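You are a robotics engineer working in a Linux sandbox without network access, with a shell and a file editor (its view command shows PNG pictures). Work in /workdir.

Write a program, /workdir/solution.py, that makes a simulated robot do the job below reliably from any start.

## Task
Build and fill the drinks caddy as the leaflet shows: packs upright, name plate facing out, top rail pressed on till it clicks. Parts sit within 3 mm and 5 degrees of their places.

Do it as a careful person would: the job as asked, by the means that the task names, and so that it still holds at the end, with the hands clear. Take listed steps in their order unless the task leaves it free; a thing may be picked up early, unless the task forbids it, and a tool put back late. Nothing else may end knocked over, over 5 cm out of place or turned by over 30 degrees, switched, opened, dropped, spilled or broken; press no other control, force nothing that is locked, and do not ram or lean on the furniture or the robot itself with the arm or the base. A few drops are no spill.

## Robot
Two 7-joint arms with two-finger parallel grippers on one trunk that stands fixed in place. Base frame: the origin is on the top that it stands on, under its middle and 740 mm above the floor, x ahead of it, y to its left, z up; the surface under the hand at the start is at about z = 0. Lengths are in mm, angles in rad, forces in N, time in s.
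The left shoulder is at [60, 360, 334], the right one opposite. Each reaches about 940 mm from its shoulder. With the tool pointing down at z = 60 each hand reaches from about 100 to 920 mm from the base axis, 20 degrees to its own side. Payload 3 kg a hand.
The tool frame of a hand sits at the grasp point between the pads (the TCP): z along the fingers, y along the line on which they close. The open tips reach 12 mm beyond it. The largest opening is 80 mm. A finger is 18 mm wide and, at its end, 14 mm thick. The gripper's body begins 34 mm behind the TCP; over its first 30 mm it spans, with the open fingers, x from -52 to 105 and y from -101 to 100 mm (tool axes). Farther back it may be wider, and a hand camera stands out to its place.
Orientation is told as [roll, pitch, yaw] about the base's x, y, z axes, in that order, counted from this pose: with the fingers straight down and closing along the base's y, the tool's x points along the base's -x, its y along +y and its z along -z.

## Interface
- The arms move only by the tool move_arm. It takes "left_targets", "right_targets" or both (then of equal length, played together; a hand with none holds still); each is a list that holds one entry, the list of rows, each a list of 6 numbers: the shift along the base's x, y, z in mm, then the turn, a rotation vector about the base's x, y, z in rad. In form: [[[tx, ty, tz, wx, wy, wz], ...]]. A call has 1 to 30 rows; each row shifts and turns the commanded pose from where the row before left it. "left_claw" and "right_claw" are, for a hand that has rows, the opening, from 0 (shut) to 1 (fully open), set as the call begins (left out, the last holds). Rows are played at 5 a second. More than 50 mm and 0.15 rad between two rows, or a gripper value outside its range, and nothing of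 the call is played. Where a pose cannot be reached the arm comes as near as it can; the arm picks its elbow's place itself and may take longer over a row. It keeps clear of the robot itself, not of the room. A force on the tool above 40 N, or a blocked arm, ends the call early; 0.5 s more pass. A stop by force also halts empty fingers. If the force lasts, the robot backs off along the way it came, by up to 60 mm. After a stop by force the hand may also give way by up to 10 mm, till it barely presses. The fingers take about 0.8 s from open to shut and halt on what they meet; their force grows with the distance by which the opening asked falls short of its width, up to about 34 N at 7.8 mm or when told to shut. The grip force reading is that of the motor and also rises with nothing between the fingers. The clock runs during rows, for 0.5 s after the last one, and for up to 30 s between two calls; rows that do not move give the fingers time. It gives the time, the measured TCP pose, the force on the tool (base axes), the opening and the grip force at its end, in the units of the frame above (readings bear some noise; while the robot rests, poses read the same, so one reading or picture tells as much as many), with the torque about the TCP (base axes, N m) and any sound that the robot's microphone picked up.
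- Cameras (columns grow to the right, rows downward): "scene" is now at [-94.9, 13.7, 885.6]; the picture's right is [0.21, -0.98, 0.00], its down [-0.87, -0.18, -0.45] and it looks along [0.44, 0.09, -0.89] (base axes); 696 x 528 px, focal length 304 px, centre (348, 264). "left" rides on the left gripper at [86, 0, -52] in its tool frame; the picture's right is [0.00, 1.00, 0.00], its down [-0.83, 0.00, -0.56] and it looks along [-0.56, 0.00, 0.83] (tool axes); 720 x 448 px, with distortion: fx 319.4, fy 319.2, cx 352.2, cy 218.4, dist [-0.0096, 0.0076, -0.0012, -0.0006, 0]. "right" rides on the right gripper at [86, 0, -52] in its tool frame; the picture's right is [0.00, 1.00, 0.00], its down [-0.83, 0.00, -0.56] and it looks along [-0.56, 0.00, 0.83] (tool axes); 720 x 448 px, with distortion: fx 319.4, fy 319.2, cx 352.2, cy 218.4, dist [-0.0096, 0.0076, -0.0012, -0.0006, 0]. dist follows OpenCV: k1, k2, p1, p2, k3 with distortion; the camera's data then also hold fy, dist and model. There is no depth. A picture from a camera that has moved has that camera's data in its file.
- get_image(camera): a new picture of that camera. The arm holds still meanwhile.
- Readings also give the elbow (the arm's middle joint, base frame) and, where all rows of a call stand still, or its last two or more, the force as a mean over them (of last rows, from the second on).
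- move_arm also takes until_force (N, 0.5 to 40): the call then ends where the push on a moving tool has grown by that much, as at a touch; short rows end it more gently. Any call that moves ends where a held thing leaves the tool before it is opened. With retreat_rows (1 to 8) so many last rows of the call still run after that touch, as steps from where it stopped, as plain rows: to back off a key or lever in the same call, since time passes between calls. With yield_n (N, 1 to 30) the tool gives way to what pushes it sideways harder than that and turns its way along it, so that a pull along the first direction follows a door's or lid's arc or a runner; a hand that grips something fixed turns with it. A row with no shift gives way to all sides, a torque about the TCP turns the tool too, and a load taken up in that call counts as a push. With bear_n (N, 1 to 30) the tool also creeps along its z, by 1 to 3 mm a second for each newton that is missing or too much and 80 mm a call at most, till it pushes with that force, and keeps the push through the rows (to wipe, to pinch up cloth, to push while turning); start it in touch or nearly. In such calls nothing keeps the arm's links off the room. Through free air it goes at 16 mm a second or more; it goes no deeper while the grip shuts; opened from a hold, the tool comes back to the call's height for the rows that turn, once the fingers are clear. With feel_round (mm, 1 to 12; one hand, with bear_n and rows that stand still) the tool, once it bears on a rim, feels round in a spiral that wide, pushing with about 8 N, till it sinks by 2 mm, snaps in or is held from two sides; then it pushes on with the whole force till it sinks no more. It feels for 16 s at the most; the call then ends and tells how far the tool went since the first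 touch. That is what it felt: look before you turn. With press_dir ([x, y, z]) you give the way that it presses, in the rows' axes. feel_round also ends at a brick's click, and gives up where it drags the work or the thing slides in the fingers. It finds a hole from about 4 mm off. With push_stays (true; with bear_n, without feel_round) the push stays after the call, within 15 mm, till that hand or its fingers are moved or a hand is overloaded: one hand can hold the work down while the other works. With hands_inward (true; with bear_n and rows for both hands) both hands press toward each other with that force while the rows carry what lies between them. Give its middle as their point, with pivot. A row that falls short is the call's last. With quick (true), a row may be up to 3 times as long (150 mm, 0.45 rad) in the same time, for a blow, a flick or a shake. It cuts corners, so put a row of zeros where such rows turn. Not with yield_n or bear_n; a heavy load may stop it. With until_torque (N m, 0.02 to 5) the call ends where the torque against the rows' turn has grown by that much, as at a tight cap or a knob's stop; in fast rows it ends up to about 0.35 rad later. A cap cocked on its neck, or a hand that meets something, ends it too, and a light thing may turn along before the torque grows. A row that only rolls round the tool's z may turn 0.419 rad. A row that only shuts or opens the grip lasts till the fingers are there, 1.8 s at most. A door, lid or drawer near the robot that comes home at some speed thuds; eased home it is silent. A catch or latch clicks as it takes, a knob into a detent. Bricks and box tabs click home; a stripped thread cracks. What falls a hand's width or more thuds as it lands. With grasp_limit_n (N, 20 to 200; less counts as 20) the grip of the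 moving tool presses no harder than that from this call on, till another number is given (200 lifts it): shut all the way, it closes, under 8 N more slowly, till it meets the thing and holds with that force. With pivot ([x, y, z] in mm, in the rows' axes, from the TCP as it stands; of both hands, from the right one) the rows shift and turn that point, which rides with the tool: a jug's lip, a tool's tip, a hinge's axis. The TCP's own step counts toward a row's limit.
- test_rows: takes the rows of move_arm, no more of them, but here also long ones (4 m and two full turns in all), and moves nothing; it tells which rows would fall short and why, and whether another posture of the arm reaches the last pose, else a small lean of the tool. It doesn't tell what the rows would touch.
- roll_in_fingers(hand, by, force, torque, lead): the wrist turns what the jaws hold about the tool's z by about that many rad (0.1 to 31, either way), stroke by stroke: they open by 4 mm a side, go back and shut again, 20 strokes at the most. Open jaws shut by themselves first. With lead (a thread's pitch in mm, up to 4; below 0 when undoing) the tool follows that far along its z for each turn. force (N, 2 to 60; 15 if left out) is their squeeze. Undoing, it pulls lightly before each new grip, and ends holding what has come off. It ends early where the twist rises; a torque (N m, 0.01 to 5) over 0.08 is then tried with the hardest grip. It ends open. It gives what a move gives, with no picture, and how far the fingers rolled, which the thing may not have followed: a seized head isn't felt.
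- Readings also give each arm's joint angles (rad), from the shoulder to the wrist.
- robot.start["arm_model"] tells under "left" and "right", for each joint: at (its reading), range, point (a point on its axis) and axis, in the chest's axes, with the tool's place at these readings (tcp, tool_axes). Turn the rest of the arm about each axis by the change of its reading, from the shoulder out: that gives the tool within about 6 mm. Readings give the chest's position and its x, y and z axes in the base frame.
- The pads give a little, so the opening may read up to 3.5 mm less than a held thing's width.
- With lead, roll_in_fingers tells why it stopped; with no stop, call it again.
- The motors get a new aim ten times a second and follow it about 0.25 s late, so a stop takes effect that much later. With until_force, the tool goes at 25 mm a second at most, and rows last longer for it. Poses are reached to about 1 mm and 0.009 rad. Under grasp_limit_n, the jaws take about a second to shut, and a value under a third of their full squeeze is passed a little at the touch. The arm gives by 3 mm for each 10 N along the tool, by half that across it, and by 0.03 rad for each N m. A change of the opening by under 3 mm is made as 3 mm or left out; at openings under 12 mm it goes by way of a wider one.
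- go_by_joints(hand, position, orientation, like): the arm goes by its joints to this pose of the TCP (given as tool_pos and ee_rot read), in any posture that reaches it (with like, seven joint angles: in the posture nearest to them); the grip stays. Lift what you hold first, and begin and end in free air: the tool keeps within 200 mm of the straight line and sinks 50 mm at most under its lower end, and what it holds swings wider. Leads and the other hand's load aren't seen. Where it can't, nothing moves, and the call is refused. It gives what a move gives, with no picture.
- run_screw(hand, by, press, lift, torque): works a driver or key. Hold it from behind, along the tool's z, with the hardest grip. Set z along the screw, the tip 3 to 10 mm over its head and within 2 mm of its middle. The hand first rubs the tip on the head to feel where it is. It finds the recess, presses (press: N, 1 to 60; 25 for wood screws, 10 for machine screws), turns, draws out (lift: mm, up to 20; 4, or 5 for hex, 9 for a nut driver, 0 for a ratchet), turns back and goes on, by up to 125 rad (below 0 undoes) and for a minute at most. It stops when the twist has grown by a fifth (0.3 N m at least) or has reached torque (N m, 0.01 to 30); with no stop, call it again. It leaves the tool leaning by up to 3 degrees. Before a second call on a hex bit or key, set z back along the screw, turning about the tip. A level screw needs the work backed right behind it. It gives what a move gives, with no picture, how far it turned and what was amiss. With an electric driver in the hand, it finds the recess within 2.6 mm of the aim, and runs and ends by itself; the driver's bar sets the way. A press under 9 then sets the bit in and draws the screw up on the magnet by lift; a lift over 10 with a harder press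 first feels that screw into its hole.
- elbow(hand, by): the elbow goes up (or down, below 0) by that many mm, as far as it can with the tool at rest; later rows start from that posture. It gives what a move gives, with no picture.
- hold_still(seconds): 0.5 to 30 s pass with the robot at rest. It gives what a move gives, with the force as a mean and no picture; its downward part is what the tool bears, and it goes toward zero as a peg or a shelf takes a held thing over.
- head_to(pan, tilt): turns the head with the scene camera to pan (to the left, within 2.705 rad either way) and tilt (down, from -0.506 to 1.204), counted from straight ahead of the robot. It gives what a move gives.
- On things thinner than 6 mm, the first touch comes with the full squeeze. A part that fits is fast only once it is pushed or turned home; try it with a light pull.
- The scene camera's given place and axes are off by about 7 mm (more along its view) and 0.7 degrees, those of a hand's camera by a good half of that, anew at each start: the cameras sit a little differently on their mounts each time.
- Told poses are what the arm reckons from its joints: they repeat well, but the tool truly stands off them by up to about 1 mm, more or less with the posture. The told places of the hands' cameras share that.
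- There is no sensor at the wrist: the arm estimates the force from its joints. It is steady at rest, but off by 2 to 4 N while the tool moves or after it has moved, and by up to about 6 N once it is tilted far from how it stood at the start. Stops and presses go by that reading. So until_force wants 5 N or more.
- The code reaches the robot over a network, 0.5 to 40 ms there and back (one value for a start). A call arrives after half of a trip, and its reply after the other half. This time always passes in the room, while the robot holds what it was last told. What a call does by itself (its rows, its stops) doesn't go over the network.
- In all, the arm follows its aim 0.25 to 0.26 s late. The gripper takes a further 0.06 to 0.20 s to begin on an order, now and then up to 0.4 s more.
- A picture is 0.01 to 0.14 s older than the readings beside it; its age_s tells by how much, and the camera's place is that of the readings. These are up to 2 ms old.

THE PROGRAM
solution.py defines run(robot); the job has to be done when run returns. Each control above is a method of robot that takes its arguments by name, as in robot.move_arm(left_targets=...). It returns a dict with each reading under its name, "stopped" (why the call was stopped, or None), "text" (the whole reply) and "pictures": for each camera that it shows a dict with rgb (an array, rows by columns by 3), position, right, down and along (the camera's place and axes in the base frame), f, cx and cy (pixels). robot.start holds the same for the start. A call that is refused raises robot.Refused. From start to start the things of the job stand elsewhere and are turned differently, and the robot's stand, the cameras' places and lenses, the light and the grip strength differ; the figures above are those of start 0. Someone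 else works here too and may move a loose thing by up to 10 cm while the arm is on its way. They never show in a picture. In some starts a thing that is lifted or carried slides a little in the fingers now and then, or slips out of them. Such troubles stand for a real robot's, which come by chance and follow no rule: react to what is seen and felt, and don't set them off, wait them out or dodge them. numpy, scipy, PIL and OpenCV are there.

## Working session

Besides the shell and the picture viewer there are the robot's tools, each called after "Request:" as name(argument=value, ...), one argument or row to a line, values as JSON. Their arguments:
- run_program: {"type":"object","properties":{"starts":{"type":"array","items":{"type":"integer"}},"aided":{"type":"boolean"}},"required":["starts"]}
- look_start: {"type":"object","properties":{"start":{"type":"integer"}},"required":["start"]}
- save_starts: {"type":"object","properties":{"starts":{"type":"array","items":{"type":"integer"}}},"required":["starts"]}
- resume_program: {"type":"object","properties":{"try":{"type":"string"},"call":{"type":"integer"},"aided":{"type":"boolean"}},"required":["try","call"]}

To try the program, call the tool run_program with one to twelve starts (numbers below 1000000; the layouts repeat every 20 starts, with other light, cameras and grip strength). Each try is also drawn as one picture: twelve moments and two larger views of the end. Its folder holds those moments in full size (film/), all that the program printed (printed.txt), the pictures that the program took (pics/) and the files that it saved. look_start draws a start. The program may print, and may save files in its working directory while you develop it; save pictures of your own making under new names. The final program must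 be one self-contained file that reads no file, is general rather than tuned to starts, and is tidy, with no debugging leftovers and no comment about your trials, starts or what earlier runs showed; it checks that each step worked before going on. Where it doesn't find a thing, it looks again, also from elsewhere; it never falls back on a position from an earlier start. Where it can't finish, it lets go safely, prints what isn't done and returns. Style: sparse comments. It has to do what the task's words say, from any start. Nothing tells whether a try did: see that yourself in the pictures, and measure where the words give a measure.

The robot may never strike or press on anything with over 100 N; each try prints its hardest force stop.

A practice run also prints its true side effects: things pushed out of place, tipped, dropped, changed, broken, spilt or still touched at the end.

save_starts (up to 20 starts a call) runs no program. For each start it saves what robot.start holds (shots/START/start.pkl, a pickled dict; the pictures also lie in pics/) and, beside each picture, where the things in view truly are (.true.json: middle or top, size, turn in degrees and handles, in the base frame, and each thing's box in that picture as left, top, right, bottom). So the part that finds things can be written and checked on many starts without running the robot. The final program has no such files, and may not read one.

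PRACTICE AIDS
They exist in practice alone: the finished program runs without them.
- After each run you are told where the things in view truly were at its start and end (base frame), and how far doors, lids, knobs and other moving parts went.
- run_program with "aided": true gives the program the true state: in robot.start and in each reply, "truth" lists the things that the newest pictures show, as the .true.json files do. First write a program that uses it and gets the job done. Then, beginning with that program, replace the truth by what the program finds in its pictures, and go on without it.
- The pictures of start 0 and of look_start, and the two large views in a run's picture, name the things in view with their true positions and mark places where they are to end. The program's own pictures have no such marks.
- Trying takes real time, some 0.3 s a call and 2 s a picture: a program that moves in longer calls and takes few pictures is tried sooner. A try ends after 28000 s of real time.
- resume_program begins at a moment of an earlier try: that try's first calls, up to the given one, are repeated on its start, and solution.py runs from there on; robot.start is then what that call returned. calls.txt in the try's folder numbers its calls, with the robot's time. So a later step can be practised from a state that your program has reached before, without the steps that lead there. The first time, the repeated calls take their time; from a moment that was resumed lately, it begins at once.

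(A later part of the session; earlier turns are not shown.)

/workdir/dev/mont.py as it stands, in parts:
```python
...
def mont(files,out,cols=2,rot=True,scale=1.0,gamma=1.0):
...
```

Request:
run_program(
  starts=[101,102,103,104,105,113],
  aided=true,
)

```text
start 101: the program ran to its end; ended at 83 s after 46 calls; force stops 0; side effects: none; picture: runs/007_start101/film.png
truly, at the start (base frame, mm): caddy base middle [289.0, 185.0, 9.0], turned -89.0 degrees; long side middle [232.0, 502.0, 37.0], turned -89.0 degrees; long side middle [297.0, 503.0, 37.0], turned -89.0 degrees; thick middle wall middle [367.0, 504.0, 44.0], turned -89.0 degrees; dark divider middle [226.0, -55.0, 33.0], turned 0.0 degrees; dark divider middle [226.0, -195.0, 33.0], turned 0.0 degrees; dark divider middle [272.0, -55.0, 33.0], turned 0.0 degrees; dark divider middle [272.0, -195.0, 33.0], turned 0.0 degrees; dark divider middle [318.0, -55.0, 33.0], turned 0.0 degrees; name plate middle [318.0, -195.0, 27.0], turned -90.0 degrees; orange drink pack middle [543.0, -135.0, 23.0], turned 103.0 degrees; cocoa drink pack middle [369.0, -151.0, 51.0], turned -178.0 degrees; lemon drink pack middle [537.0, -243.0, 23.0], turned -2.0 degrees; mint drink pack middle [437.0, -169.0, 51.0], turned -173.0 degrees; berry drink pack middle [364.0, -221.0, 51.0], turned -13.0 degrees; coffee drink pack middle [409.0, 53.0, 41.0], turned -148.0 degrees
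truly, at the end (base frame, mm): caddy base middle [289.0, 185.0, 9.0], turned -89.0 degrees; long side middle [232.0, 502.0, 37.0], turned -89.0 degrees; long side middle [297.0, 503.0, 37.0], turned -89.0 degrees; thick middle wall middle [367.0, 504.0, 44.0], turned -89.0 degrees; dark divider middle [226.0, -55.0, 33.0], turned 0.0 degrees; dark divider middle [226.0, -195.0, 33.0], turned 0.0 degrees; dark divider middle [272.0, -55.0, 33.0], turned 0.0 degrees; dark divider middle [272.0, -195.0, 33.0], turned 0.0 degrees; dark divider middle [318.0, -55.0, 33.0], turned 0.0 degrees; name plate middle [318.0, -195.0, 27.0], turned -90.0 degrees; orange drink pack middle [543.0, -135.0, 23.0], turned 103.0 degrees; cocoa drink pack middle [369.0, -151.0, 51.0], turned -178.0 degrees; lemon drink pack middle [537.0, -243.0, 23.0], turned -2.0 degrees; mint drink pack middle [437.0, -169.0, 51.0], turned -173.0 degrees; berry drink pack middle [364.0, -221.0, 51.0], turned -13.0 degrees; coffee drink pack middle [409.0, 53.0, 41.0], turned -148.0 degrees
969  0.265] ik [ 0.56 -0.32  0.    2.84  0.23  0.93  0.39] cost 1.3 real 41
base left [338. 156. 161.] q [0.148 0.131 0.456 2.398 0.003 1.328 0.093] ik [0.61 0.11 0.   2.4  0.05 1.33 0.05] cost 0.0 real 46
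base left [289. 181. 172.] q [ 0.344 -0.396  0.485  2.892 -0.093  0.855 -0.726] ik [ 0.78 -0.35  0.    2.88 -0.32  0.89 -0.55] cost 1.8 real 52
base left [343. 217. 170.] q [ 0.515 -0.38  -0.066  2.951  0.026  0.604 -2.183] ik [ 0.46 -0.38  0.    2.95  0.07  0.6  -2.22] cost 2.7 real 59
base left [343. 154. 170.] q [ 0.761 -0.267 -0.15   2.84  -0.061  0.618 -2.997] ik [ 0.63 -0.26  0.    2.84  0.01  0.62 -3.05] cost 1.3 real 66
base right [294. 181. 171.] q [0.679 0.372 0.429 2.075 0.295 0.738 1.384] ik [1.09 0.34 0.   2.06 0.51 0.79 1.25] cost 0.1 real 89
base right [288. 127. 160.] q [0.417 0.291 0.794 2.323 1.925 0.084 0.792] ik [1.19 0.2  0.   2.36 1.89 0.25 0.94] cost 1.9 real 95
base right [319. 235. 160.] q [ 1.     1.161  0.353  0.686 -0.202  2.025  0.199] ik [1.14 1.14 0.   0.69 0.07 2.01 0.1 ] cost 2.8 real 105
base right [290. 125. 170.] q [ 0.532  0.23   0.583  2.3   -0.18   0.613 -0.325] ik [ 1.13  0.19  0.    2.3   0.04  0.6  -0.48] cost 0.0 real 111
base right [284. 189. 171.] q [ 0.731  0.452  0.578  1.96  -0.705  1.012 -0.901] ik [ 1.26  0.38  0.    1.98 -0.44  0.9  -1.06] cost 0.0 real 118
base right [318. 238. 170.] q [ 0.415  0.738  0.887  1.735 -0.641  1.04  -2.644] ik [ 1.16  0.52  0.    1.76  0.01  0.91 -3.03] cost 0.0 real 126
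survey right [367.  84. 307.] q [0.574 0.387 0.382 1.613 0.068 1.73  0.365] ik [0.9  0.37 0.   1.6  0.17 1.75 0.28] cost 0.0 real 138
survey right [ 494. -121.  307.] q [0.265 0.211 0.154 1.836 0.201 1.649 0.384] ik [0.41 0.21 0.   1.83 0.23 1.66 0.36] cost 0.0 real 143
survey right [ 494. -401.  307.] q [ 0.028  0.07  -0.106  2.012 -0.037  1.658 -0.072] ik [-0.07  0.07  0.    2.01 -0.04  1.66 -0.06] cost 0.0 real 151
survey right [ 423. -400.  240.] q [ 0.106 -0.436 -0.194  2.768 -0.258  0.81  -1.487] ik [-0.08 -0.43  0.    2.78 -0.14  0.79 -1.58] cost 0.7 real 159
survey right [ 450. -179.  240.] q [ 0.595 -0.258 -0.154  2.635 -0.154  0.684 -2.438] ik [ 0.45 -0.26  0.    2.64 -0.09  0.68 -2.49] cost 0.0 real 167
survey right [ 339. -131.  223.] q [ 0.319 -0.379  0.358  2.738  0.257  0.859  0.469] ik [ 0.67 -0.36  0.    2.74  0.08  0.84  0.61] cost 0.5 real 178
survey right [374. -35. 240.] q [ 0.162 -0.208  0.62   2.531  0.314  0.764  1.752] ik [ 0.78 -0.17  0.    2.53  0.14  0.74  1.88] cost 1.3 real 184

start 102: the program ran to its end; ended at 85 s after 47 calls; force stops 0; side effects: none; picture: runs/007_start102/film.png
truly, at the start (base frame, mm): caddy base middle [246.0, 75.0, 9.0], turned -6.0 degrees; long side middle [231.0, 393.0, 37.0], turned -87.0 degrees; long side middle [296.0, 396.0, 37.0], turned -87.0 degrees; thick middle wall middle [366.0, 400.0, 44.0], turned -87.0 degrees; dark divider middle [224.0, -155.0, 33.0], turned 0.0 degrees; dark divider middle [225.0, -295.0, 33.0], turned 0.0 degrees; dark divider middle [270.0, -154.0, 33.0], turned 0.0 degrees; dark divider middle [271.0, -294.0, 33.0], turned 0.0 degrees; dark divider middle [316.0, -154.0, 33.0], turned 0.0 degrees; name plate middle [317.0, -294.0,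 27.0], turned -90.0 degrees; orange drink pack middle [412.0, -51.0, 41.0], turned -4.0 degrees; cocoa drink pack middle [379.0, -260.0, 51.0], turned -90.0 degrees; lemon drink pack middle [445.0, -331.0, 51.0], turned -90.0 degrees; mint drink pack middle [378.0, -116.0, 51.0], turned -90.0 degrees; berry drink pack middle [379.0, -332.0, 51.0], turned -90.0 degrees; coffee drink pack middle [445.0, -259.0, 51.0], turned -90.0 degrees
truly, at the end (base frame, mm): caddy base middle [246.0, 75.0, 9.0], turned -6.0 degrees; long side middle [231.0, 393.0, 37.0], turned -87.0 degrees; long side middle [296.0, 396.0, 37.0], turned -87.0 degrees; thick middle wall middle [366.0, 400.0, 44.0], turned -87.0 degrees; dark divider middle [224.0, -155.0, 33.0], turned 0.0 degrees; dark divider middle [225.0, -295.0, 33.0], turned 0.0 degrees; dark divider middle [270.0, -154.0, 33.0], turned 0.0 degrees; dark divider middle [271.0, -294.0, 33.0], turned 0.0 degrees; dark divider middle [316.0, -154.0, 33.0], turned 0.0 degrees; name plate middle [317.0, -294.0, 27.0], turned -90.0 degrees; orange drink pack middle [412.0, -51.0, 41.0], turned -4.0 degrees; cocoa drink pack middle [379.0, -260.0, 51.0], turned -90.0 degrees; lemon drink pack middle [445.0, -331.0, 51.0], turned -90.0 degrees; mint drink pack middle [378.0, -116.0, 51.0], turned -90.0 degrees; berry drink pack middle [379.0, -332.0, 51.0], turned -90.0 degrees; coffee drink pack middle [445.0, -259.0, 51.0], turned -90.0 degrees
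.11 0.   2.43 0.44 1.22 0.39] cost 0.0 real 44
base left [274.  26. 161.] q [ 0.686  0.257  0.333  2.211 -0.094  1.391  0.042] ik [ 1.01  0.24  0.    2.21 -0.02  1.38 -0.02] cost 0.0 real 51
base left [244.  71. 171.] q [ 0.784 -0.229  0.342  2.763 -0.295  0.817 -0.759] ik [ 1.11 -0.21  0.    2.76 -0.39  0.84 -0.68] cost 0.6 real 57
base left [299. 106. 169.] q [ 0.857 -0.283 -0.056  2.871  0.061  0.562 -1.871] ik [ 0.81 -0.28  0.    2.87  0.09  0.57 -1.89] cost 1.6 real 62
base left [277.  22. 169.] q [ 1.101 -0.117 -0.103  2.683 -0.024  0.623 -3.166] ik [ 1.   -0.11  0.    2.68 -0.    0.63 -3.18] cost 0.2 real 70
base right [250.  71. 172.] q [0.513 0.066 0.567 2.475 0.525 0.668 1.178] ik [1.08 0.05 0.   2.47 0.57 0.68 1.15] cost 0.1 real 97
base right [245.  17. 160.] q [ 0.539 -0.091  0.632  2.71   2.053  0.335  0.784] ik [ 1.17 -0.07  0.    2.7   2.08  0.29  0.73] cost 2.0 real 103
base right [276. 124. 160.] q [ 0.782  0.63   0.417  1.656 -0.136  1.6    0.218] ik [1.13 0.59 0.   1.66 0.05 1.59 0.07] cost 0.0 real 115
base right [247.  14. 170.] q [ 0.574 -0.119  0.548  2.691  0.173  0.515 -0.599] ik [ 1.1  -0.1   0.    2.69  0.05  0.51 -0.51] cost 0.2 real 121
base right [242.  79. 172.] q [ 0.635  0.117  0.628  2.4   -0.586  0.815 -0.911] ik [ 1.26  0.09  0.    2.41 -0.49  0.78 -0.98] cost 0.0 real 129
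base right [275. 128. 170.] q [ 0.323  0.325  0.838  2.224 -0.337  0.775 -2.8  ] ik [ 1.15  0.22  0.    2.24  0.01  0.74 -3.04] cost 0.0 real 139
survey right [367.  84. 307.] q [0.618 0.38  0.332 1.609 0.082 1.731 0.351] ik [0.9  0.37 0.   1.61 0.17 1.75 0.28] cost 0.0 real 154
survey right [ 494. -121.  307.] q [0.311 0.213 0.103 1.833 0.213 1.656 0.372] ik [0.41 0.21 0.   1.84 0.23 1.66 0.36] cost 0.0 real 160
survey right [ 494. -401.  307.] q [ 0.073  0.068 -0.152  2.016 -0.03   1.656 -0.07 ] ik [-0.07  0.07  0.    2.01 -0.04  1.66 -0.07] cost 0.0 real 169
survey right [ 423. -401.  240.] q [ 0.175 -0.443 -0.265  2.768 -0.298  0.815 -1.457] ik [-0.08 -0.43  0.    2.78 -0.14  0.79 -1.58] cost 0.7 real 177
survey right [ 450. -179.  240.] q [ 0.667 -0.255 -0.225  2.627 -0.182  0.689 -2.417] ik [ 0.45 -0.25  0.    2.63 -0.09  0.68 -2.49] cost 0.0 real 186
survey right [ 339. -131.  223.] q [ 0.384 -0.374  0.297  2.74   0.222  0.852  0.503] ik [ 0.67 -0.36  0.    2.75  0.08  0.84  0.61] cost 0.5 real 197
survey right [373. -34. 240.] q [ 0.237 -0.192  0.546  2.524  0.281  0.764  1.777] ik [ 0.78 -0.17  0.    2.54  0.14  0.74  1.88] cost 1.3 real 204

start 103: the program ran to its end; ended at 83 s after 46 calls; force stops 0; side effects: none; picture: runs/007_start103/film.png
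truly, at the start (base frame, mm): caddy base middle [293.0, 180.0, 9.0], turned -90.0 degrees; long side middle [224.0, 488.0, 37.0], turned -85.0 degrees; long side middle [289.0, 494.0, 37.0], turned -85.0 degrees; thick middle wall middle [359.0, 501.0, 44.0], turned -85.0 degrees; dark divider middle [226.0, -55.0, 33.0], turned 0.0 degrees; dark divider middle [226.0, -195.0, 33.0], turned 0.0 degrees; dark divider middle [272.0, -55.0, 33.0], turned 0.0 degrees; dark divider middle [272.0, -195.0, 33.0], turned 0.0 degrees; dark divider middle [318.0, -55.0, 33.0], turned 0.0 degrees; name plate middle [318.0, -195.0, 27.0], turned -90.0 degrees; orange drink pack middle [411.0, 51.0, 41.0], turned -58.0 degrees; cocoa drink pack middle [380.0, -161.0, 51.0], turned -90.0 degrees; lemon drink pack middle [450.0, -324.0, 13.0], turned 175.0 degrees; mint drink pack middle [366.0, -33.0, 51.0], turned 162.0 degrees; berry drink pack middle [380.0, -233.0, 51.0], turned -90.0 degrees; coffee drink pack middle [432.0, -152.0, 51.0], turned -70.0 degrees
truly, at the end (base frame, mm): caddy base middle [293.0, 180.0, 9.0], turned -90.0 degrees; long side middle [224.0, 488.0, 37.0], turned -85.0 degrees; long side middle [289.0, 494.0, 37.0], turned -85.0 degrees; thick middle wall middle [359.0, 501.0, 44.0], turned -85.0 degrees; dark divider middle [226.0, -55.0, 33.0], turned 0.0 degrees; dark divider middle [226.0, -195.0, 33.0], turned 0.0 degrees; dark divider middle [272.0, -55.0, 33.0], turned 0.0 degrees; dark divider middle [272.0, -195.0, 33.0], turned 0.0 degrees; dark divider middle [318.0, -55.0, 33.0], turned 0.0 degrees; name plate middle [318.0, -195.0, 27.0], turned -90.0 degrees; orange drink pack middle [411.0, 51.0, 41.0], turned -58.0 degrees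; cocoa drink pack middle [380.0, -161.0, 51.0], turned -90.0 degrees; lemon drink pack middle [450.0, -324.0, 13.0], turned 175.0 degrees; mint drink pack middle [366.0, -33.0, 51.0], turned 162.0 degrees; berry drink pack middle [380.0, -233.0, 51.0], turned -90.0 degrees; coffee drink pack middle [432.0, -152.0, 51.0], turned -70.0 degrees
934  0.347] ik [ 0.56 -0.3   0.    2.83  0.23  0.93  0.39] cost 1.1 real 38
base left [343. 152. 161.] q [0.429 0.134 0.178 2.379 0.031 1.33  0.068] ik [0.61 0.13 0.   2.38 0.05 1.33 0.05] cost 0.0 real 42
base left [291. 176. 172.] q [ 0.606 -0.426  0.23   2.969 -0.372  0.724 -0.988] ik [ 0.8  -0.41  0.    2.96 -0.5   0.76 -0.9 ] cost 2.8 real 51
base left [346. 210. 169.] q [ 0.721 -0.374 -0.297  2.937 -0.122  0.595 -2.072] ik [ 0.47 -0.36  0.    2.94  0.07  0.59 -2.21] cost 2.4 real 56
base left [346. 149. 169.] q [ 0.988 -0.265 -0.389  2.82  -0.154  0.625 -2.925] ik [ 0.63 -0.25  0.    2.82  0.01  0.62 -3.04] cost 1.1 real 62
base right [297. 180. 172.] q [0.651 0.37  0.454 2.08  0.279 0.731 1.395] ik [1.09 0.34 0.   2.06 0.5  0.79 1.24] cost 0.1 real 85
base right [295. 124. 161.] q [0.36  0.298 0.834 2.328 1.89  0.087 0.803] ik [1.17 0.19 0.   2.36 1.87 0.26 0.95] cost 1.8 real 91
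base right [320. 230. 161.] q [ 0.96   1.124  0.398  0.763 -0.227  1.993  0.211] ik [1.13 1.09 0.   0.78 0.06 1.98 0.09] cost 2.2 real 103
base right [291. 118. 169.] q [ 0.461  0.227  0.648  2.314 -0.197  0.613 -0.323] ik [ 1.12  0.18  0.    2.32  0.04  0.6  -0.49] cost 0.0 real 109
base right [289. 180. 172.] q [ 0.668  0.445  0.628  1.984 -0.726  1.011 -0.895] ik [ 1.25  0.36  0.    2.01 -0.45  0.89 -1.07] cost 0.0 real 117
base right [326. 233. 169.] q [ 0.365  0.775  0.944  1.726 -0.695  1.072 -2.632] ik [ 1.15  0.52  0.    1.77  0.01  0.91 -3.04] cost 0.0 real 125
survey right [364.  86. 308.] q [0.532 0.394 0.443 1.609 0.051 1.733 0.384] ik [0.9  0.36 0.   1.6  0.17 1.75 0.28] cost 0.0 real 137
survey right [ 492. -118.  308.] q [0.216 0.211 0.211 1.836 0.197 1.651 0.393] ik [0.41 0.21 0.   1.83 0.23 1.66 0.37] cost 0.0 real 142
survey right [ 492. -398.  308.] q [-0.016  0.061 -0.054  2.019 -0.033  1.66  -0.061] ik [-0.07  0.06  0.    2.02 -0.04  1.66 -0.06] cost 0.0 real 151
survey right [ 420. -403.  240.] q [ 0.07  -0.443 -0.162  2.777 -0.236  0.81  -1.513] ik [-0.09 -0.44  0.    2.78 -0.14  0.79 -1.59] cost 0.8 real 158
survey right [ 452. -182.  240.] q [ 0.56  -0.257 -0.124  2.634 -0.136  0.682 -2.461] ik [ 0.44 -0.25  0.    2.63 -0.09  0.68 -2.5 ] cost 0.0 real 165
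survey right [ 337. -128.  223.] q [ 0.297 -0.382  0.398  2.733  0.269  0.866  0.473] ik [ 0.68 -0.36  0.    2.74  0.08  0.84  0.62] cost 0.5 real 175
survey right [376. -32. 240.] q [ 0.129 -0.197  0.658  2.513  0.305  0.77   1.761] ik [ 0.78 -0.16  0.    2.52  0.14  0.74  1.88] cost 1.3 real 182

start 104: the program ran to its end; ended at 82 s after 47 calls; force stops 0; side effects: none; picture: runs/007_start104/film.png
truly, at the start (base frame, mm): caddy base middle [329.0, 180.0, 9.0], turned 130.0 degrees; long side middle [238.0, 485.0, 37.0], turned -90.0 degrees; long side middle [303.0, 485.0, 37.0], turned -90.0 degrees; thick middle wall middle [373.0, 485.0, 44.0], turned -90.0 degrees; dark divider middle [226.0, -55.0, 33.0], turned 0.0 degrees; dark divider middle [226.0, -195.0, 33.0], turned 0.0 degrees; dark divider middle [272.0, -55.0, 33.0], turned 0.0 degrees; dark divider middle [272.0, -195.0, 33.0], turned 0.0 degrees; dark divider middle [318.0, -55.0, 33.0], turned 0.0 degrees; name plate middle [318.0, -195.0, 27.0], turned -90.0 degrees; orange drink pack middle [461.0, -77.0, 51.0], turned 174.0 degrees; cocoa drink pack middle [365.0, -158.0, 51.0], turned 149.0 degrees; lemon drink pack middle [437.0, -237.0, 51.0], turned -135.0 degrees; mint drink pack middle [380.0, -17.0, 51.0], turned -90.0 degrees; berry drink pack middle [380.0, -233.0, 51.0], turned -90.0 degrees; coffee drink pack middle [427.0, -146.0, 51.0], turned 2.0 degrees
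truly, at the end (base frame, mm): caddy base middle [329.0, 180.0, 9.0], turned 130.0 degrees; long side middle [238.0, 485.0, 37.0], turned -90.0 degrees; long side middle [303.0, 485.0, 37.0], turned -90.0 degrees; thick middle wall middle [373.0, 485.0, 44.0], turned -90.0 degrees; dark divider middle [226.0, -55.0, 33.0], turned 0.0 degrees; dark divider middle [226.0, -195.0, 33.0], turned 0.0 degrees; dark divider middle [272.0, -55.0, 33.0], turned 0.0 degrees; dark divider middle [272.0, -195.0, 33.0], turned 0.0 degrees; dark divider middle [318.0, -55.0, 33.0], turned 0.0 degrees; name plate middle [318.0, -195.0, 27.0], turned -90.0 degrees; orange drink pack middle [461.0, -77.0, 51.0], turned 174.0 degrees; cocoa drink pack middle [365.0, -158.0, 51.0], turned 149.0 degrees; lemon drink pack middle [437.0, -237.0, 51.0], turned -135.0 degrees; mint drink pack middle [380.0, -17.0, 51.0], turned -90.0 degrees; berry drink pack middle [380.0, -233.0, 51.0], turned -90.0 degrees; coffee drink pack middle [427.0, -146.0, 51.0], turned 2.0 degrees
.73  0.21  0.93  0.36] cost 0.4 real 40
base left [378. 151. 161.] q [ 0.302  0.206  0.267  2.278 -0.016  1.363  0.068] ik [0.57 0.2  0.   2.28 0.03 1.37 0.03] cost 0.0 real 45
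base left [327. 177. 172.] q [ 0.443 -0.346  0.302  2.901 -0.386  0.682 -1.058] ik [ 0.71 -0.33  0.    2.89 -0.53  0.72 -0.95] cost 1.9 real 54
base left [383. 211. 169.] q [ 0.574 -0.264 -0.169  2.845 -0.01   0.583 -2.197] ik [ 0.42 -0.26  0.    2.84  0.07  0.59 -2.26] cost 1.2 real 59
base left [383. 149. 169.] q [ 0.771 -0.162 -0.204  2.73  -0.052  0.623 -3.054] ik [ 0.58 -0.16  0.    2.73  0.    0.62 -3.09] cost 0.4 real 66
base right [358. 233. 169.] q [ 0.737  0.599  0.429  1.696 -0.288  0.962 -2.911] ik [ 1.1   0.55  0.    1.7   0.    0.94 -3.09] cost 0.0 real 96
base right [324. 184. 171.] q [ 1.133  0.405  0.066  1.95  -0.482  0.901 -1.101] ik [ 1.19  0.4   0.    1.95 -0.45  0.89 -1.12] cost 0.0 real 104
base right [300. 127. 169.] q [ 1.105  0.209  0.01   2.279 -0.009  0.604  0.077] ik [ 1.11  0.21  0.    2.28 -0.01  0.6   0.07] cost 0.0 real 112
base right [379. 150. 160.] q [ 0.904  0.49  -0.068  1.887  0.82   1.11   0.853] ik [0.84 0.48 0.   1.89 0.79 1.09 0.87] cost 0.1 real 121
base right [328. 122. 160.] q [1.047 0.225 0.056 2.332 1.768 0.293 0.99 ] ik [1.1  0.22 0.   2.33 1.77 0.3  1.  ] cost 1.4 real 127
base right [269. 179. 169.] q [ 1.374  0.309 -0.166  2.124  0.009  0.696  1.208] ik [ 1.21  0.3   0.    2.13 -0.07  0.7   1.27] cost 0.0 real 137
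survey right [367.  84. 307.] q [ 0.998  0.372 -0.12   1.599  0.201  1.756  0.251] ik [0.9  0.37 0.   1.6  0.17 1.75 0.28] cost 0.0 real 143
survey right [ 494. -121.  307.] q [ 0.707  0.218 -0.326  1.836  0.278  1.667  0.312] ik [0.41 0.21 0.   1.84 0.23 1.66 0.36] cost 0.0 real 149
survey right [ 494. -401.  307.] q [ 0.532  0.086 -0.62   2.014 -0.009  1.656 -0.103] ik [-0.07  0.07  0.    2.01 -0.04  1.66 -0.06] cost 0.0 real 158
survey right [ 423. -400.  240.] q [ 0.588 -0.545 -0.695  2.752 -0.569  0.902 -1.255] ik [-0.08 -0.43  0.    2.78 -0.14  0.79 -1.58] cost 0.7 real 166
survey right [ 450. -179.  240.] q [ 1.197 -0.342 -0.768  2.62  -0.443  0.735 -2.224] ik [ 0.45 -0.25  0.    2.64 -0.09  0.68 -2.49] cost 0.0 real 175
survey right [ 339. -131.  223.] q [ 0.843 -0.363 -0.187  2.747 -0.003  0.831  0.674] ik [ 0.67 -0.36  0.    2.74  0.08  0.84  0.61] cost 0.5 real 186
survey right [374. -35. 240.] q [ 0.737 -0.171  0.045  2.538  0.152  0.738  1.871] ik [ 0.78 -0.17  0.    2.53  0.14  0.74  1.88] cost 1.3 real 192

start 105: the program ran to its end; ended at 86 s after 47 calls; force stops 0; side effects: none; picture: runs/007_start105/film.png
truly, at the start (base frame, mm): caddy base middle [232.0, 89.0, 9.0], turned -157.0 degrees; long side middle [228.0, 383.0, 37.0], turned -86.0 degrees; long side middle [292.0, 387.0, 37.0], turned -86.0 degrees; thick middle wall middle [362.0, 392.0, 44.0], turned -86.0 degrees; dark divider middle [225.0, -158.0, 33.0], turned -3.0 degrees; dark divider middle [217.0, -298.0, 33.0], turned -3.0 degrees; dark divider middle [271.0, -161.0, 33.0], turned -3.0 degrees; dark divider middle [263.0, -300.0, 33.0], turned -3.0 degrees; dark divider middle [317.0, -163.0, 33.0], turned -3.0 degrees; name plate middle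 [309.0, -303.0, 27.0], turned -93.0 degrees; orange drink pack middle [529.0, -169.0, 15.0], turned 113.0 degrees; cocoa drink pack middle [365.0, -304.0, 51.0], turned -80.0 degrees; lemon drink pack middle [519.0, -387.0, 13.0], turned 75.0 degrees; mint drink pack middle [365.0, -128.0, 51.0], turned -117.0 degrees; berry drink pack middle [354.0, -369.0, 51.0], turned 5.0 degrees; coffee drink pack middle [417.0, -169.0, 51.0], turned 88.0 degrees
truly, at the end (base frame, mm): caddy base middle [232.0, 89.0, 9.0], turned -157.0 degrees; long side middle [228.0, 383.0, 37.0], turned -86.0 degrees; long side middle [292.0, 387.0, 37.0], turned -86.0 degrees; thick middle wall middle [362.0, 392.0, 44.0], turned -86.0 degrees; dark divider middle [225.0, -158.0, 33.0], turned -3.0 degrees; dark divider middle [217.0, -298.0, 33.0], turned -3.0 degrees; dark divider middle [271.0, -161.0, 33.0], turned -3.0 degrees; dark divider middle [263.0, -300.0, 33.0], turned -3.0 degrees; dark divider middle [317.0, -163.0, 33.0], turned -3.0 degrees; name plate middle [309.0, -303.0, 27.0], turned -93.0 degrees; orange drink pack middle [529.0, -169.0, 15.0], turned 113.0 degrees; cocoa drink pack middle [365.0, -304.0, 51.0], turned -80.0 degrees; lemon drink pack middle [519.0, -387.0, 13.0], turned 75.0 degrees; mint drink pack middle [365.0, -128.0, 51.0], turned -117.0 degrees; berry drink pack middle [354.0, -369.0, 51.0], turned 5.0 degrees; coffee drink pack middle [417.0, -169.0, 51.0], turned 88.0 degrees
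.06 0.   2.49 0.44 1.21 0.38] cost 0.0 real 41
base left [260.  39. 161.] q [ 0.7    0.209  0.323  2.279 -0.07   1.367  0.037] ik [ 1.02  0.2   0.    2.28 -0.02  1.36 -0.02] cost 0.0 real 47
base left [229.  85. 172.] q [ 0.824 -0.284  0.326  2.817 -0.274  0.819 -0.756] ik [ 1.13 -0.27  0.    2.81 -0.39  0.84 -0.67] cost 1.0 real 53
base left [285. 120. 169.] q [ 0.906 -0.347 -0.119  2.927  0.014  0.574 -1.838] ik [ 0.81 -0.35  0.    2.93  0.09  0.57 -1.89] cost 2.3 real 60
base left [263.  36. 169.] q [ 1.213 -0.173 -0.213  2.74  -0.065  0.618 -3.129] ik [ 1.01 -0.17  0.    2.74 -0.    0.62 -3.17] cost 0.5 real 68
base right [236.  88. 172.] q [0.492 0.089 0.634 2.457 0.503 0.646 1.239] ik [1.13 0.07 0.   2.45 0.58 0.67 1.18] cost 0.1 real 93
base right [233.  33. 162.] q [ 0.496 -0.07   0.723  2.679  2.115  0.305  0.766] ik [ 1.22 -0.05  0.    2.67  2.13  0.27  0.72] cost 2.1 real 100
base right [259. 138. 162.] q [ 0.787  0.66   0.454  1.621 -0.138  1.618  0.255] ik [1.16 0.6  0.   1.63 0.07 1.61 0.09] cost 0.0 real 111
base right [231.  26. 170.] q [ 0.562 -0.11   0.609  2.679  0.171  0.513 -0.55 ] ik [ 1.15 -0.09  0.    2.68  0.04  0.51 -0.45] cost 0.2 real 117
base right [228.  90. 172.] q [ 0.63   0.145  0.67   2.367 -0.592  0.848 -0.876] ik [ 1.3   0.11  0.    2.38 -0.48  0.8  -0.96] cost 0.0 real 124
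base right [264. 143. 170.] q [ 0.267  0.401  0.934  2.183 -0.445  0.815 -2.691] ik [ 1.18  0.24  0.    2.2   0.01  0.75 -3.01] cost 0.0 real 131
survey right [365.  85. 309.] q [0.572 0.387 0.391 1.609 0.066 1.733 0.368] ik [0.9  0.36 0.   1.61 0.17 1.75 0.28] cost 0.0 real 144
survey right [ 492. -119.  309.] q [0.262 0.211 0.162 1.834 0.204 1.653 0.391] ik [0.41 0.21 0.   1.84 0.23 1.66 0.37] cost 0.0 real 149
survey right [ 492. -399.  309.] q [ 0.024  0.065 -0.098  2.016 -0.033  1.662 -0.065] ik [-0.07  0.06  0.    2.02 -0.04  1.66 -0.06] cost 0.0 real 157
survey right [ 421. -403.  241.] q [ 0.103 -0.443 -0.197  2.773 -0.255  0.815 -1.497] ik [-0.09 -0.44  0.    2.78 -0.14  0.79 -1.59] cost 0.7 real 164
survey right [ 452. -181.  241.] q [ 0.59  -0.255 -0.15   2.632 -0.152  0.682 -2.438] ik [ 0.44 -0.25  0.    2.63 -0.09  0.68 -2.49] cost 0.0 real 171
survey right [ 337. -129.  223.] q [ 0.328 -0.384  0.363  2.742  0.264  0.855  0.478] ik [ 0.67 -0.36  0.    2.75  0.08  0.84  0.61] cost 0.5 real 182
survey right [374. -32. 241.] q [ 0.168 -0.201  0.623  2.522  0.304  0.761  1.763] ik [ 0.78 -0.16  0.    2.53  0.14  0.74  1.89] cost 1.3 real 187

start 113: the program ran to its end; ended at 82 s after 47 calls; force stops 0; side effects: none; picture: runs/007_start113/film.png
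truly, at the start (base frame, mm): caddy base middle [293.0, 187.0, 9.0], turned 6.0 degrees; long side middle [230.0, 497.0, 37.0], turned -95.0 degrees; long side middle [294.0, 492.0, 37.0], turned -95.0 degrees; thick middle wall middle [364.0, 486.0, 44.0], turned -95.0 degrees; dark divider middle [226.0, -55.0, 33.0], turned 0.0 degrees; dark divider middle [226.0, -195.0, 33.0], turned 0.0 degrees; dark divider middle [272.0, -55.0, 33.0], turned 0.0 degrees; dark divider middle [272.0, -195.0, 33.0], turned 0.0 degrees; dark divider middle [318.0, -55.0, 33.0], turned 0.0 degrees; name plate middle [318.0, -195.0, 27.0], turned -90.0 degrees; orange drink pack middle [271.0, 74.0, 22.0], turned 12.0 degrees; cocoa drink pack middle [380.0, -141.0, 51.0], turned 176.0 degrees; lemon drink pack middle [446.0, -233.0, 51.0], turned -90.0 degrees; mint drink pack middle [407.0, 10.0, 51.0], turned 92.0 degrees; berry drink pack middle [390.0, -247.0, 51.0], turned 43.0 degrees; coffee drink pack middle [375.0, -67.0, 51.0], turned 158.0 degrees
truly, at the end (base frame, mm): caddy base middle [293.0, 187.0, 9.0], turned 6.0 degrees; long side middle [230.0, 497.0, 37.0], turned -95.0 degrees; long side middle [294.0, 492.0, 37.0], turned -95.0 degrees; thick middle wall middle [364.0, 486.0, 44.0], turned -95.0 degrees; dark divider middle [226.0, -55.0, 33.0], turned 0.0 degrees; dark divider middle [226.0, -195.0, 33.0], turned 0.0 degrees; dark divider middle [272.0, -55.0, 33.0], turned 0.0 degrees; dark divider middle [272.0, -195.0, 33.0], turned 0.0 degrees; dark divider middle [318.0, -55.0, 33.0], turned 0.0 degrees; name plate middle [318.0, -195.0, 27.0], turned -90.0 degrees; orange drink pack middle [271.0, 74.0, 22.0], turned 12.0 degrees; cocoa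 drink pack middle [380.0, -141.0, 51.0], turned 176.0 degrees; lemon drink pack middle [446.0, -233.0, 51.0], turned -90.0 degrees; mint drink pack middle [407.0, 10.0, 51.0], turned 92.0 degrees; berry drink pack middle [390.0, -247.0, 51.0], turned 43.0 degrees; coffee drink pack middle [375.0, -67.0, 51.0], turned 158.0 degrees
0.    2.84  0.22  0.93  0.38] cost 1.2 real 44
base left [342. 158. 161.] q [0.314 0.127 0.283 2.388 0.019 1.332 0.072] ik [0.6  0.12 0.   2.39 0.05 1.33 0.04] cost 0.0 real 50
base left [292. 182. 172.] q [ 0.466 -0.37   0.333  2.885 -0.175  0.862 -0.679] ik [ 0.77 -0.35  0.    2.88 -0.32  0.88 -0.56] cost 1.7 real 56
base left [346. 219. 169.] q [ 0.613 -0.384 -0.197  2.95  -0.058  0.6   -2.143] ik [ 0.45 -0.37  0.    2.95  0.07  0.6  -2.23] cost 2.6 real 62
base left [347. 157. 169.] q [ 0.867 -0.272 -0.279  2.834 -0.124  0.623 -2.962] ik [ 0.62 -0.26  0.    2.84  0.01  0.62 -3.06] cost 1.2 real 69
base right [325. 239. 170.] q [ 0.763  0.574  0.449  1.738 -0.291  0.944 -2.854] ik [ 1.15  0.53  0.    1.74  0.01  0.92 -3.04] cost 0.0 real 99
base right [287. 188. 172.] q [ 1.162  0.384  0.099  1.977 -0.483  0.915 -1.037] ik [ 1.26  0.38  0.    1.98 -0.44  0.9  -1.06] cost 0.0 real 107
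base right [261. 135. 170.] q [ 1.14   0.185  0.045  2.311 -0.028  0.595  0.159] ik [ 1.19  0.19  0.    2.31 -0.01  0.6   0.15] cost 0.0 real 116
base right [344. 159. 160.] q [ 0.927  0.445 -0.026  1.958  0.836  1.049  0.88 ] ik [0.9  0.44 0.   1.96 0.83 1.04 0.88] cost 0.1 real 124
base right [295. 129. 160.] q [1.03  0.213 0.154 2.344 1.857 0.232 0.953] ik [1.18 0.21 0.   2.35 1.87 0.26 0.96] cost 1.9 real 131
base right [232. 189. 170.] q [ 1.377  0.297 -0.103  2.135 -0.028  0.7    1.304] ik [ 1.27  0.29  0.    2.14 -0.07  0.7   1.33] cost 0.0 real 140
survey right [365.  86. 308.] q [ 0.965  0.372 -0.077  1.597  0.192  1.758  0.267] ik [0.9  0.37 0.   1.6  0.17 1.75 0.28] cost 0.0 real 146
survey right [ 494. -119.  308.] q [ 0.672  0.222 -0.286  1.824  0.272  1.676  0.326] ik [0.41 0.21 0.   1.83 0.23 1.66 0.36] cost 0.0 real 153
survey right [ 494. -399.  308.] q [ 0.506  0.079 -0.592  2.016 -0.005  1.655 -0.091] ik [-0.07  0.07  0.    2.01 -0.04  1.66 -0.06] cost 0.0 real 162
survey right [ 421. -401.  241.] q [ 0.553 -0.538 -0.661  2.758 -0.55   0.894 -1.271] ik [-0.08 -0.44  0.    2.78 -0.14  0.79 -1.58] cost 0.8 real 169
survey right [ 450. -181.  241.] q [ 1.148 -0.335 -0.726  2.625 -0.422  0.726 -2.241] ik [ 0.44 -0.26  0.    2.64 -0.09  0.68 -2.49] cost 0.1 real 177
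survey right [ 339. -129.  223.] q [ 0.817 -0.36  -0.15   2.742  0.007  0.833  0.675] ik [ 0.67 -0.36  0.    2.74  0.08  0.84  0.61] cost 0.5 real 189
survey right [376. -33. 241.] q [ 0.71  -0.161  0.068  2.522  0.159  0.747  1.866] ik [ 0.78 -0.16  0.    2.53  0.14  0.74  1.88] cost 1.3 real 196
```

```bash
cd /workdir; ls runs
```

```text
002_start13
003_start0
004_start0
005_start0
006_start0
007_start101
007_start102
007_start103
007_start104
007_start105
007_start113
```

```bash
cd /workdir; ls runs/007_start105 runs/007_start105/pics | grep -v json | tr '\n' ' '; grep -h TROUBLE runs/007*/printed.txt; python3 - <<'E'
import sys,glob; sys.path.insert(0,'/workdir/dev')
from mont import mont
fs=sorted(glob.glob('/workdir/runs/007_start105/pics/*_[lr]*.png'))[2:]
mont(fs[:4]+[fs[9]]+fs[-7:],'/workdir/v/a.png',3,True,0.95,0.8)
E
```

```text
runs/007_start105: calls.txt film film.png pics printed.txt solution.py  runs/007_start105/pics: 000_left.png 000_right.png 000_scene.png 004_left.png 006_left.png 009_left.png 011_left.png 014_left.png 016_left.png 019_left.png 021_left.png 024_left.png 030_right.png 032_right.png 035_right.png 037_right.png 040_right.png 042_right.png 045_right.png 047_right.png 050_right.png 052_right.png 055_right.png 058_right.png 060_right.png 
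```

View /workdir/v/a.png

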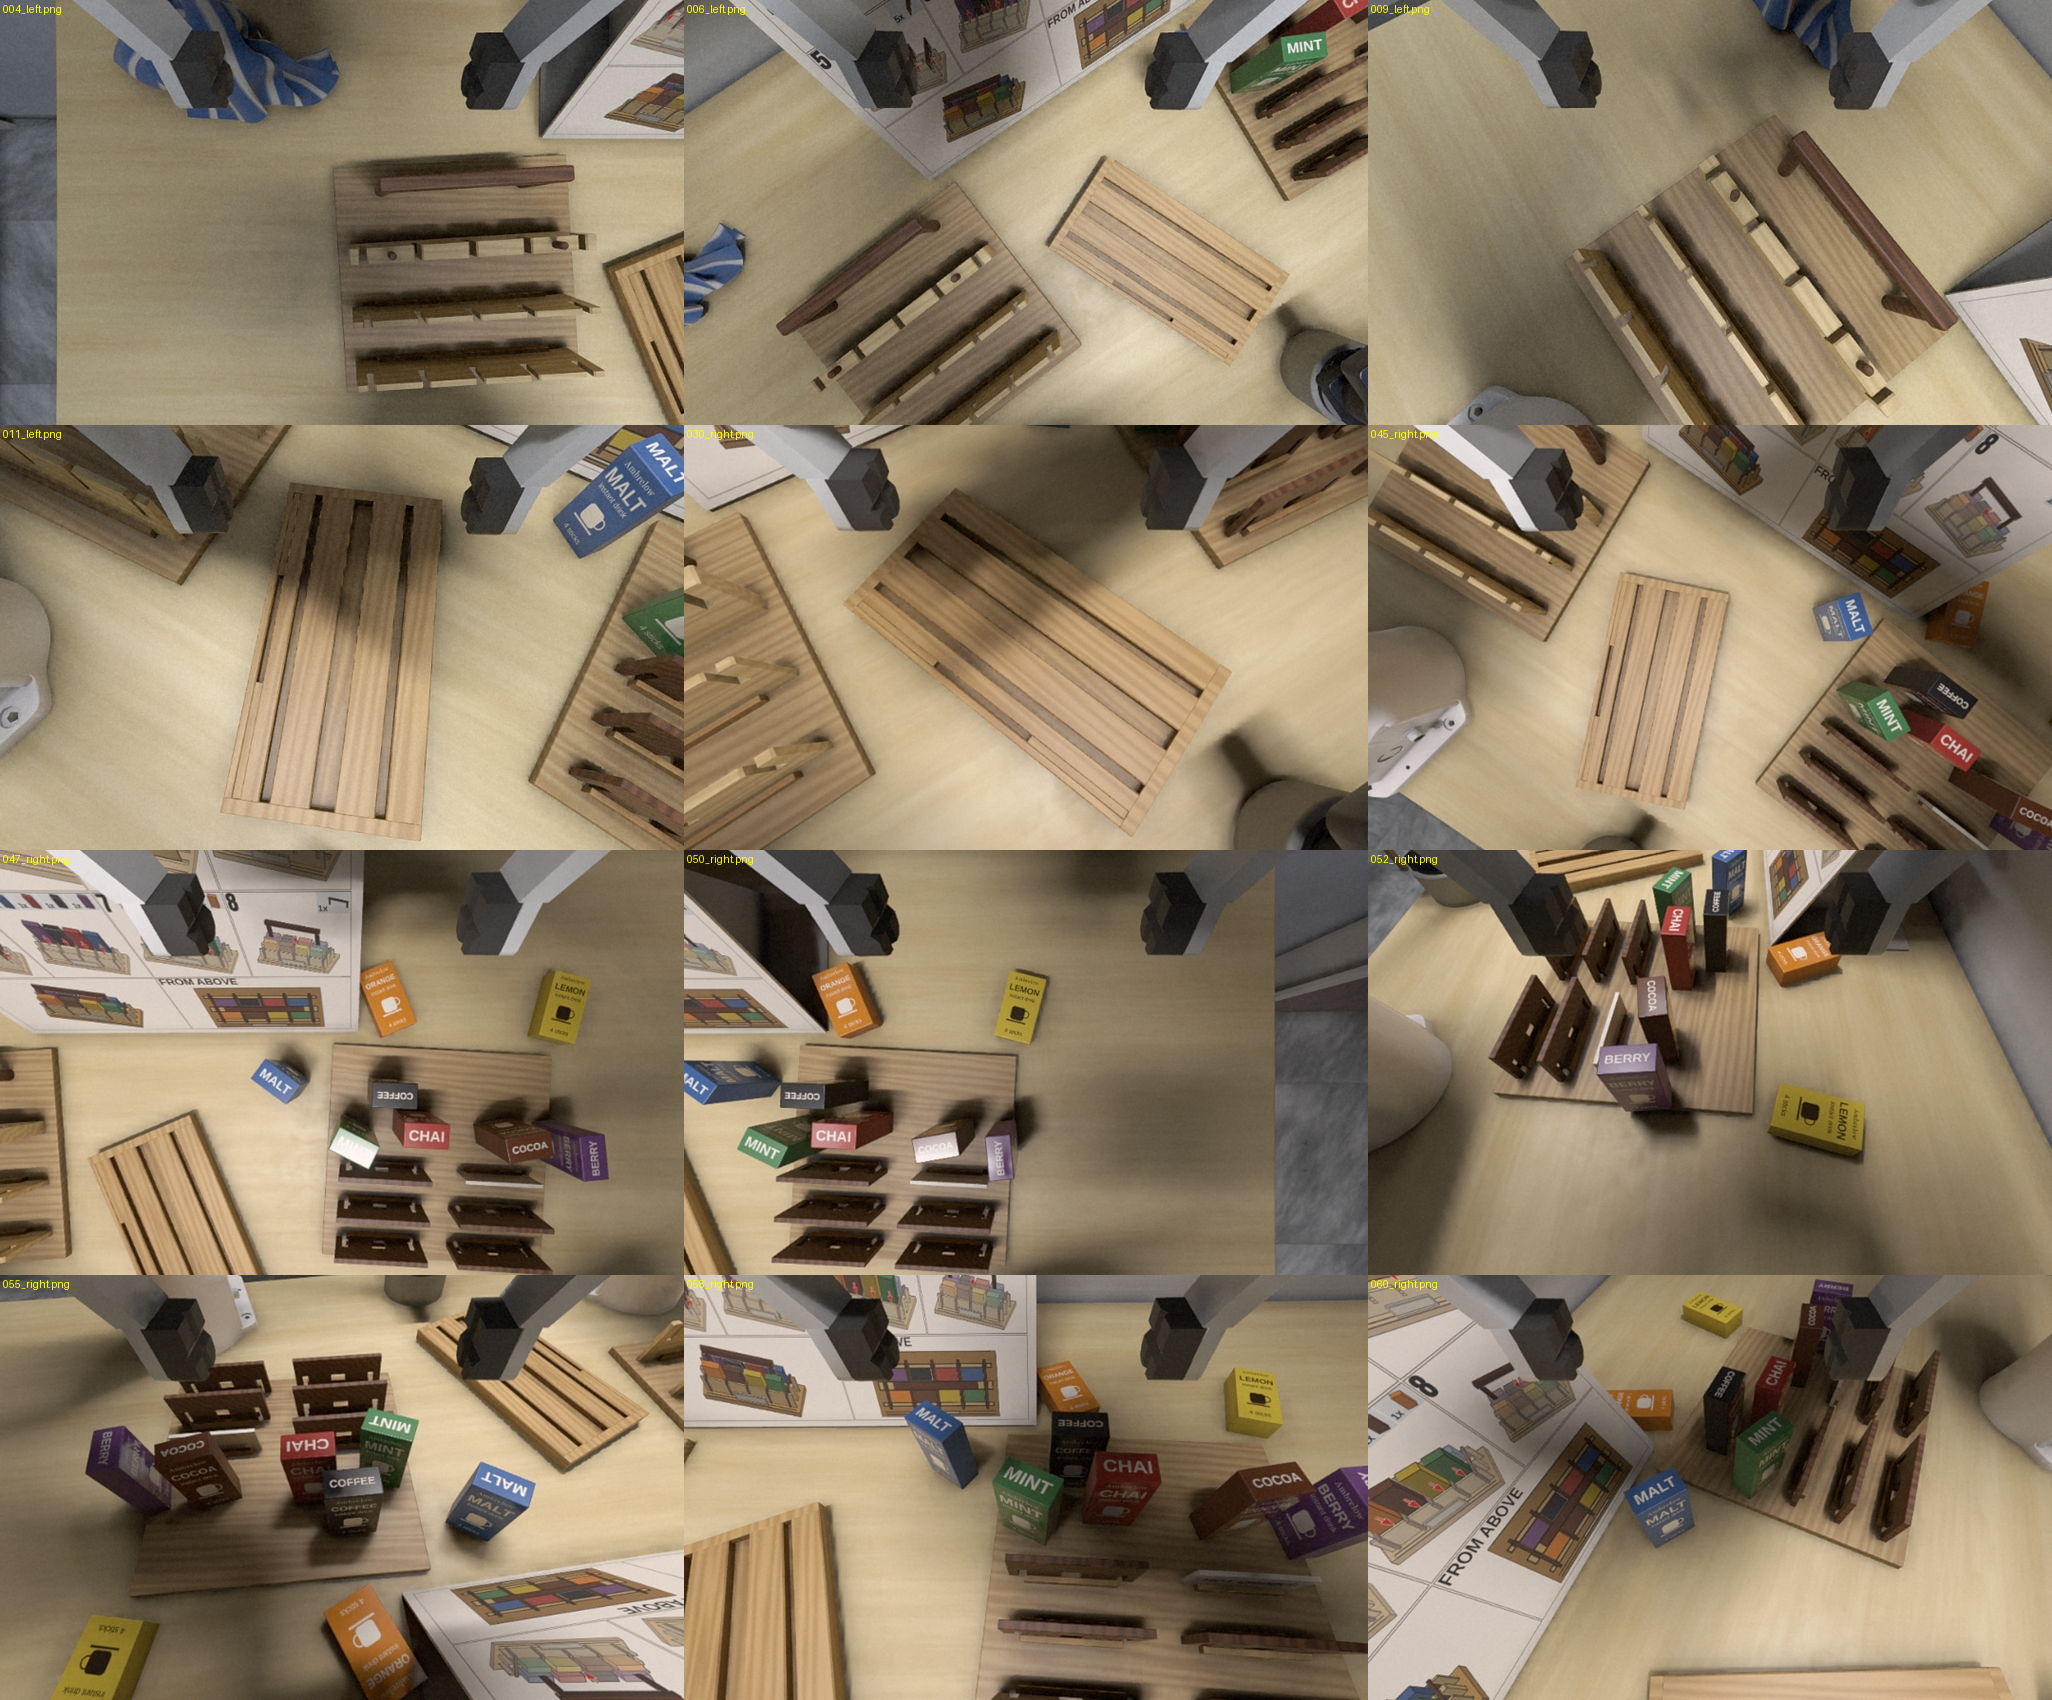

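```bash
cd /workdir; find runs/007_start105 runs/006_start0 -type f | grep -v -e pics/ -e film/; ls; tail -3 runs/007_start105/printed.txt | cut -c1-200; find / -name data.json -newer solution.py 2>/dev/null | head; cat runs/007_start105/pics/004_left.json; ls runs/007_start105/pics | head -20
```

```text
runs/007_start105/data.json
runs/007_start105/calls.txt
runs/007_start105/solution.py
runs/007_start105/printed.txt
runs/007_start105/film.png
runs/006_start0/log.txt
runs/006_start0/calls.txt
runs/006_start0/solution.py
runs/006_start0/printed.txt
runs/006_start0/film.png
__pycache__
dev
pics
runs
shots
solution.py
src
start0
v
survey right [ 452. -181.  241.] q [ 0.59  -0.255 -0.15   2.632 -0.152  0.682 -2.438] ik [ 0.44 -0.25  0.    2.63 -0.09  0.68 -2.49] cost 0.0 real 171
survey right [ 337. -129.  223.] q [ 0.328 -0.384  0.363  2.742  0.264  0.855  0.478] ik [ 0.67 -0.36  0.    2.75  0.08  0.84  0.61] cost 0.5 real 182
survey right [374. -32. 241.] q [ 0.168 -0.201  0.623  2.522  0.304  0.761  1.763] ik [ 0.78 -0.16  0.    2.53  0.14  0.74  1.89] cost 1.3 real 187
/workdir/runs/007_start103/data.json
/workdir/runs/007_start105/data.json
/workdir/runs/007_start113/data.json
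/workdir/runs/007_start104/data.json
/workdir/runs/007_start101/data.json
/workdir/runs/007_start102/data.json
{"position": [401.3, 518.8, 370.3], "right": [0.0015, 1.0, 0.0046], "down": [1.0, -0.0015, -0.0032], "along": [-0.0032, 0.0046, -1.0], "f": 319.4, "cx": 352.2, "cy": 218.4, "fy": 319.2, "dist": [-0.0096, 0.0076, -0.0012, -0.0006, 0], "model": "radial", "age_s": 0.023}000_left.json
000_left.png
000_right.json
000_right.png
000_scene.json
000_scene.png
004_left.json
004_left.png
006_left.json
006_left.png
009_left.json
009_left.png
011_left.json
011_left.png
014_left.json
014_left.png
016_left.json
016_left.png
019_left.json
019_left.png
```

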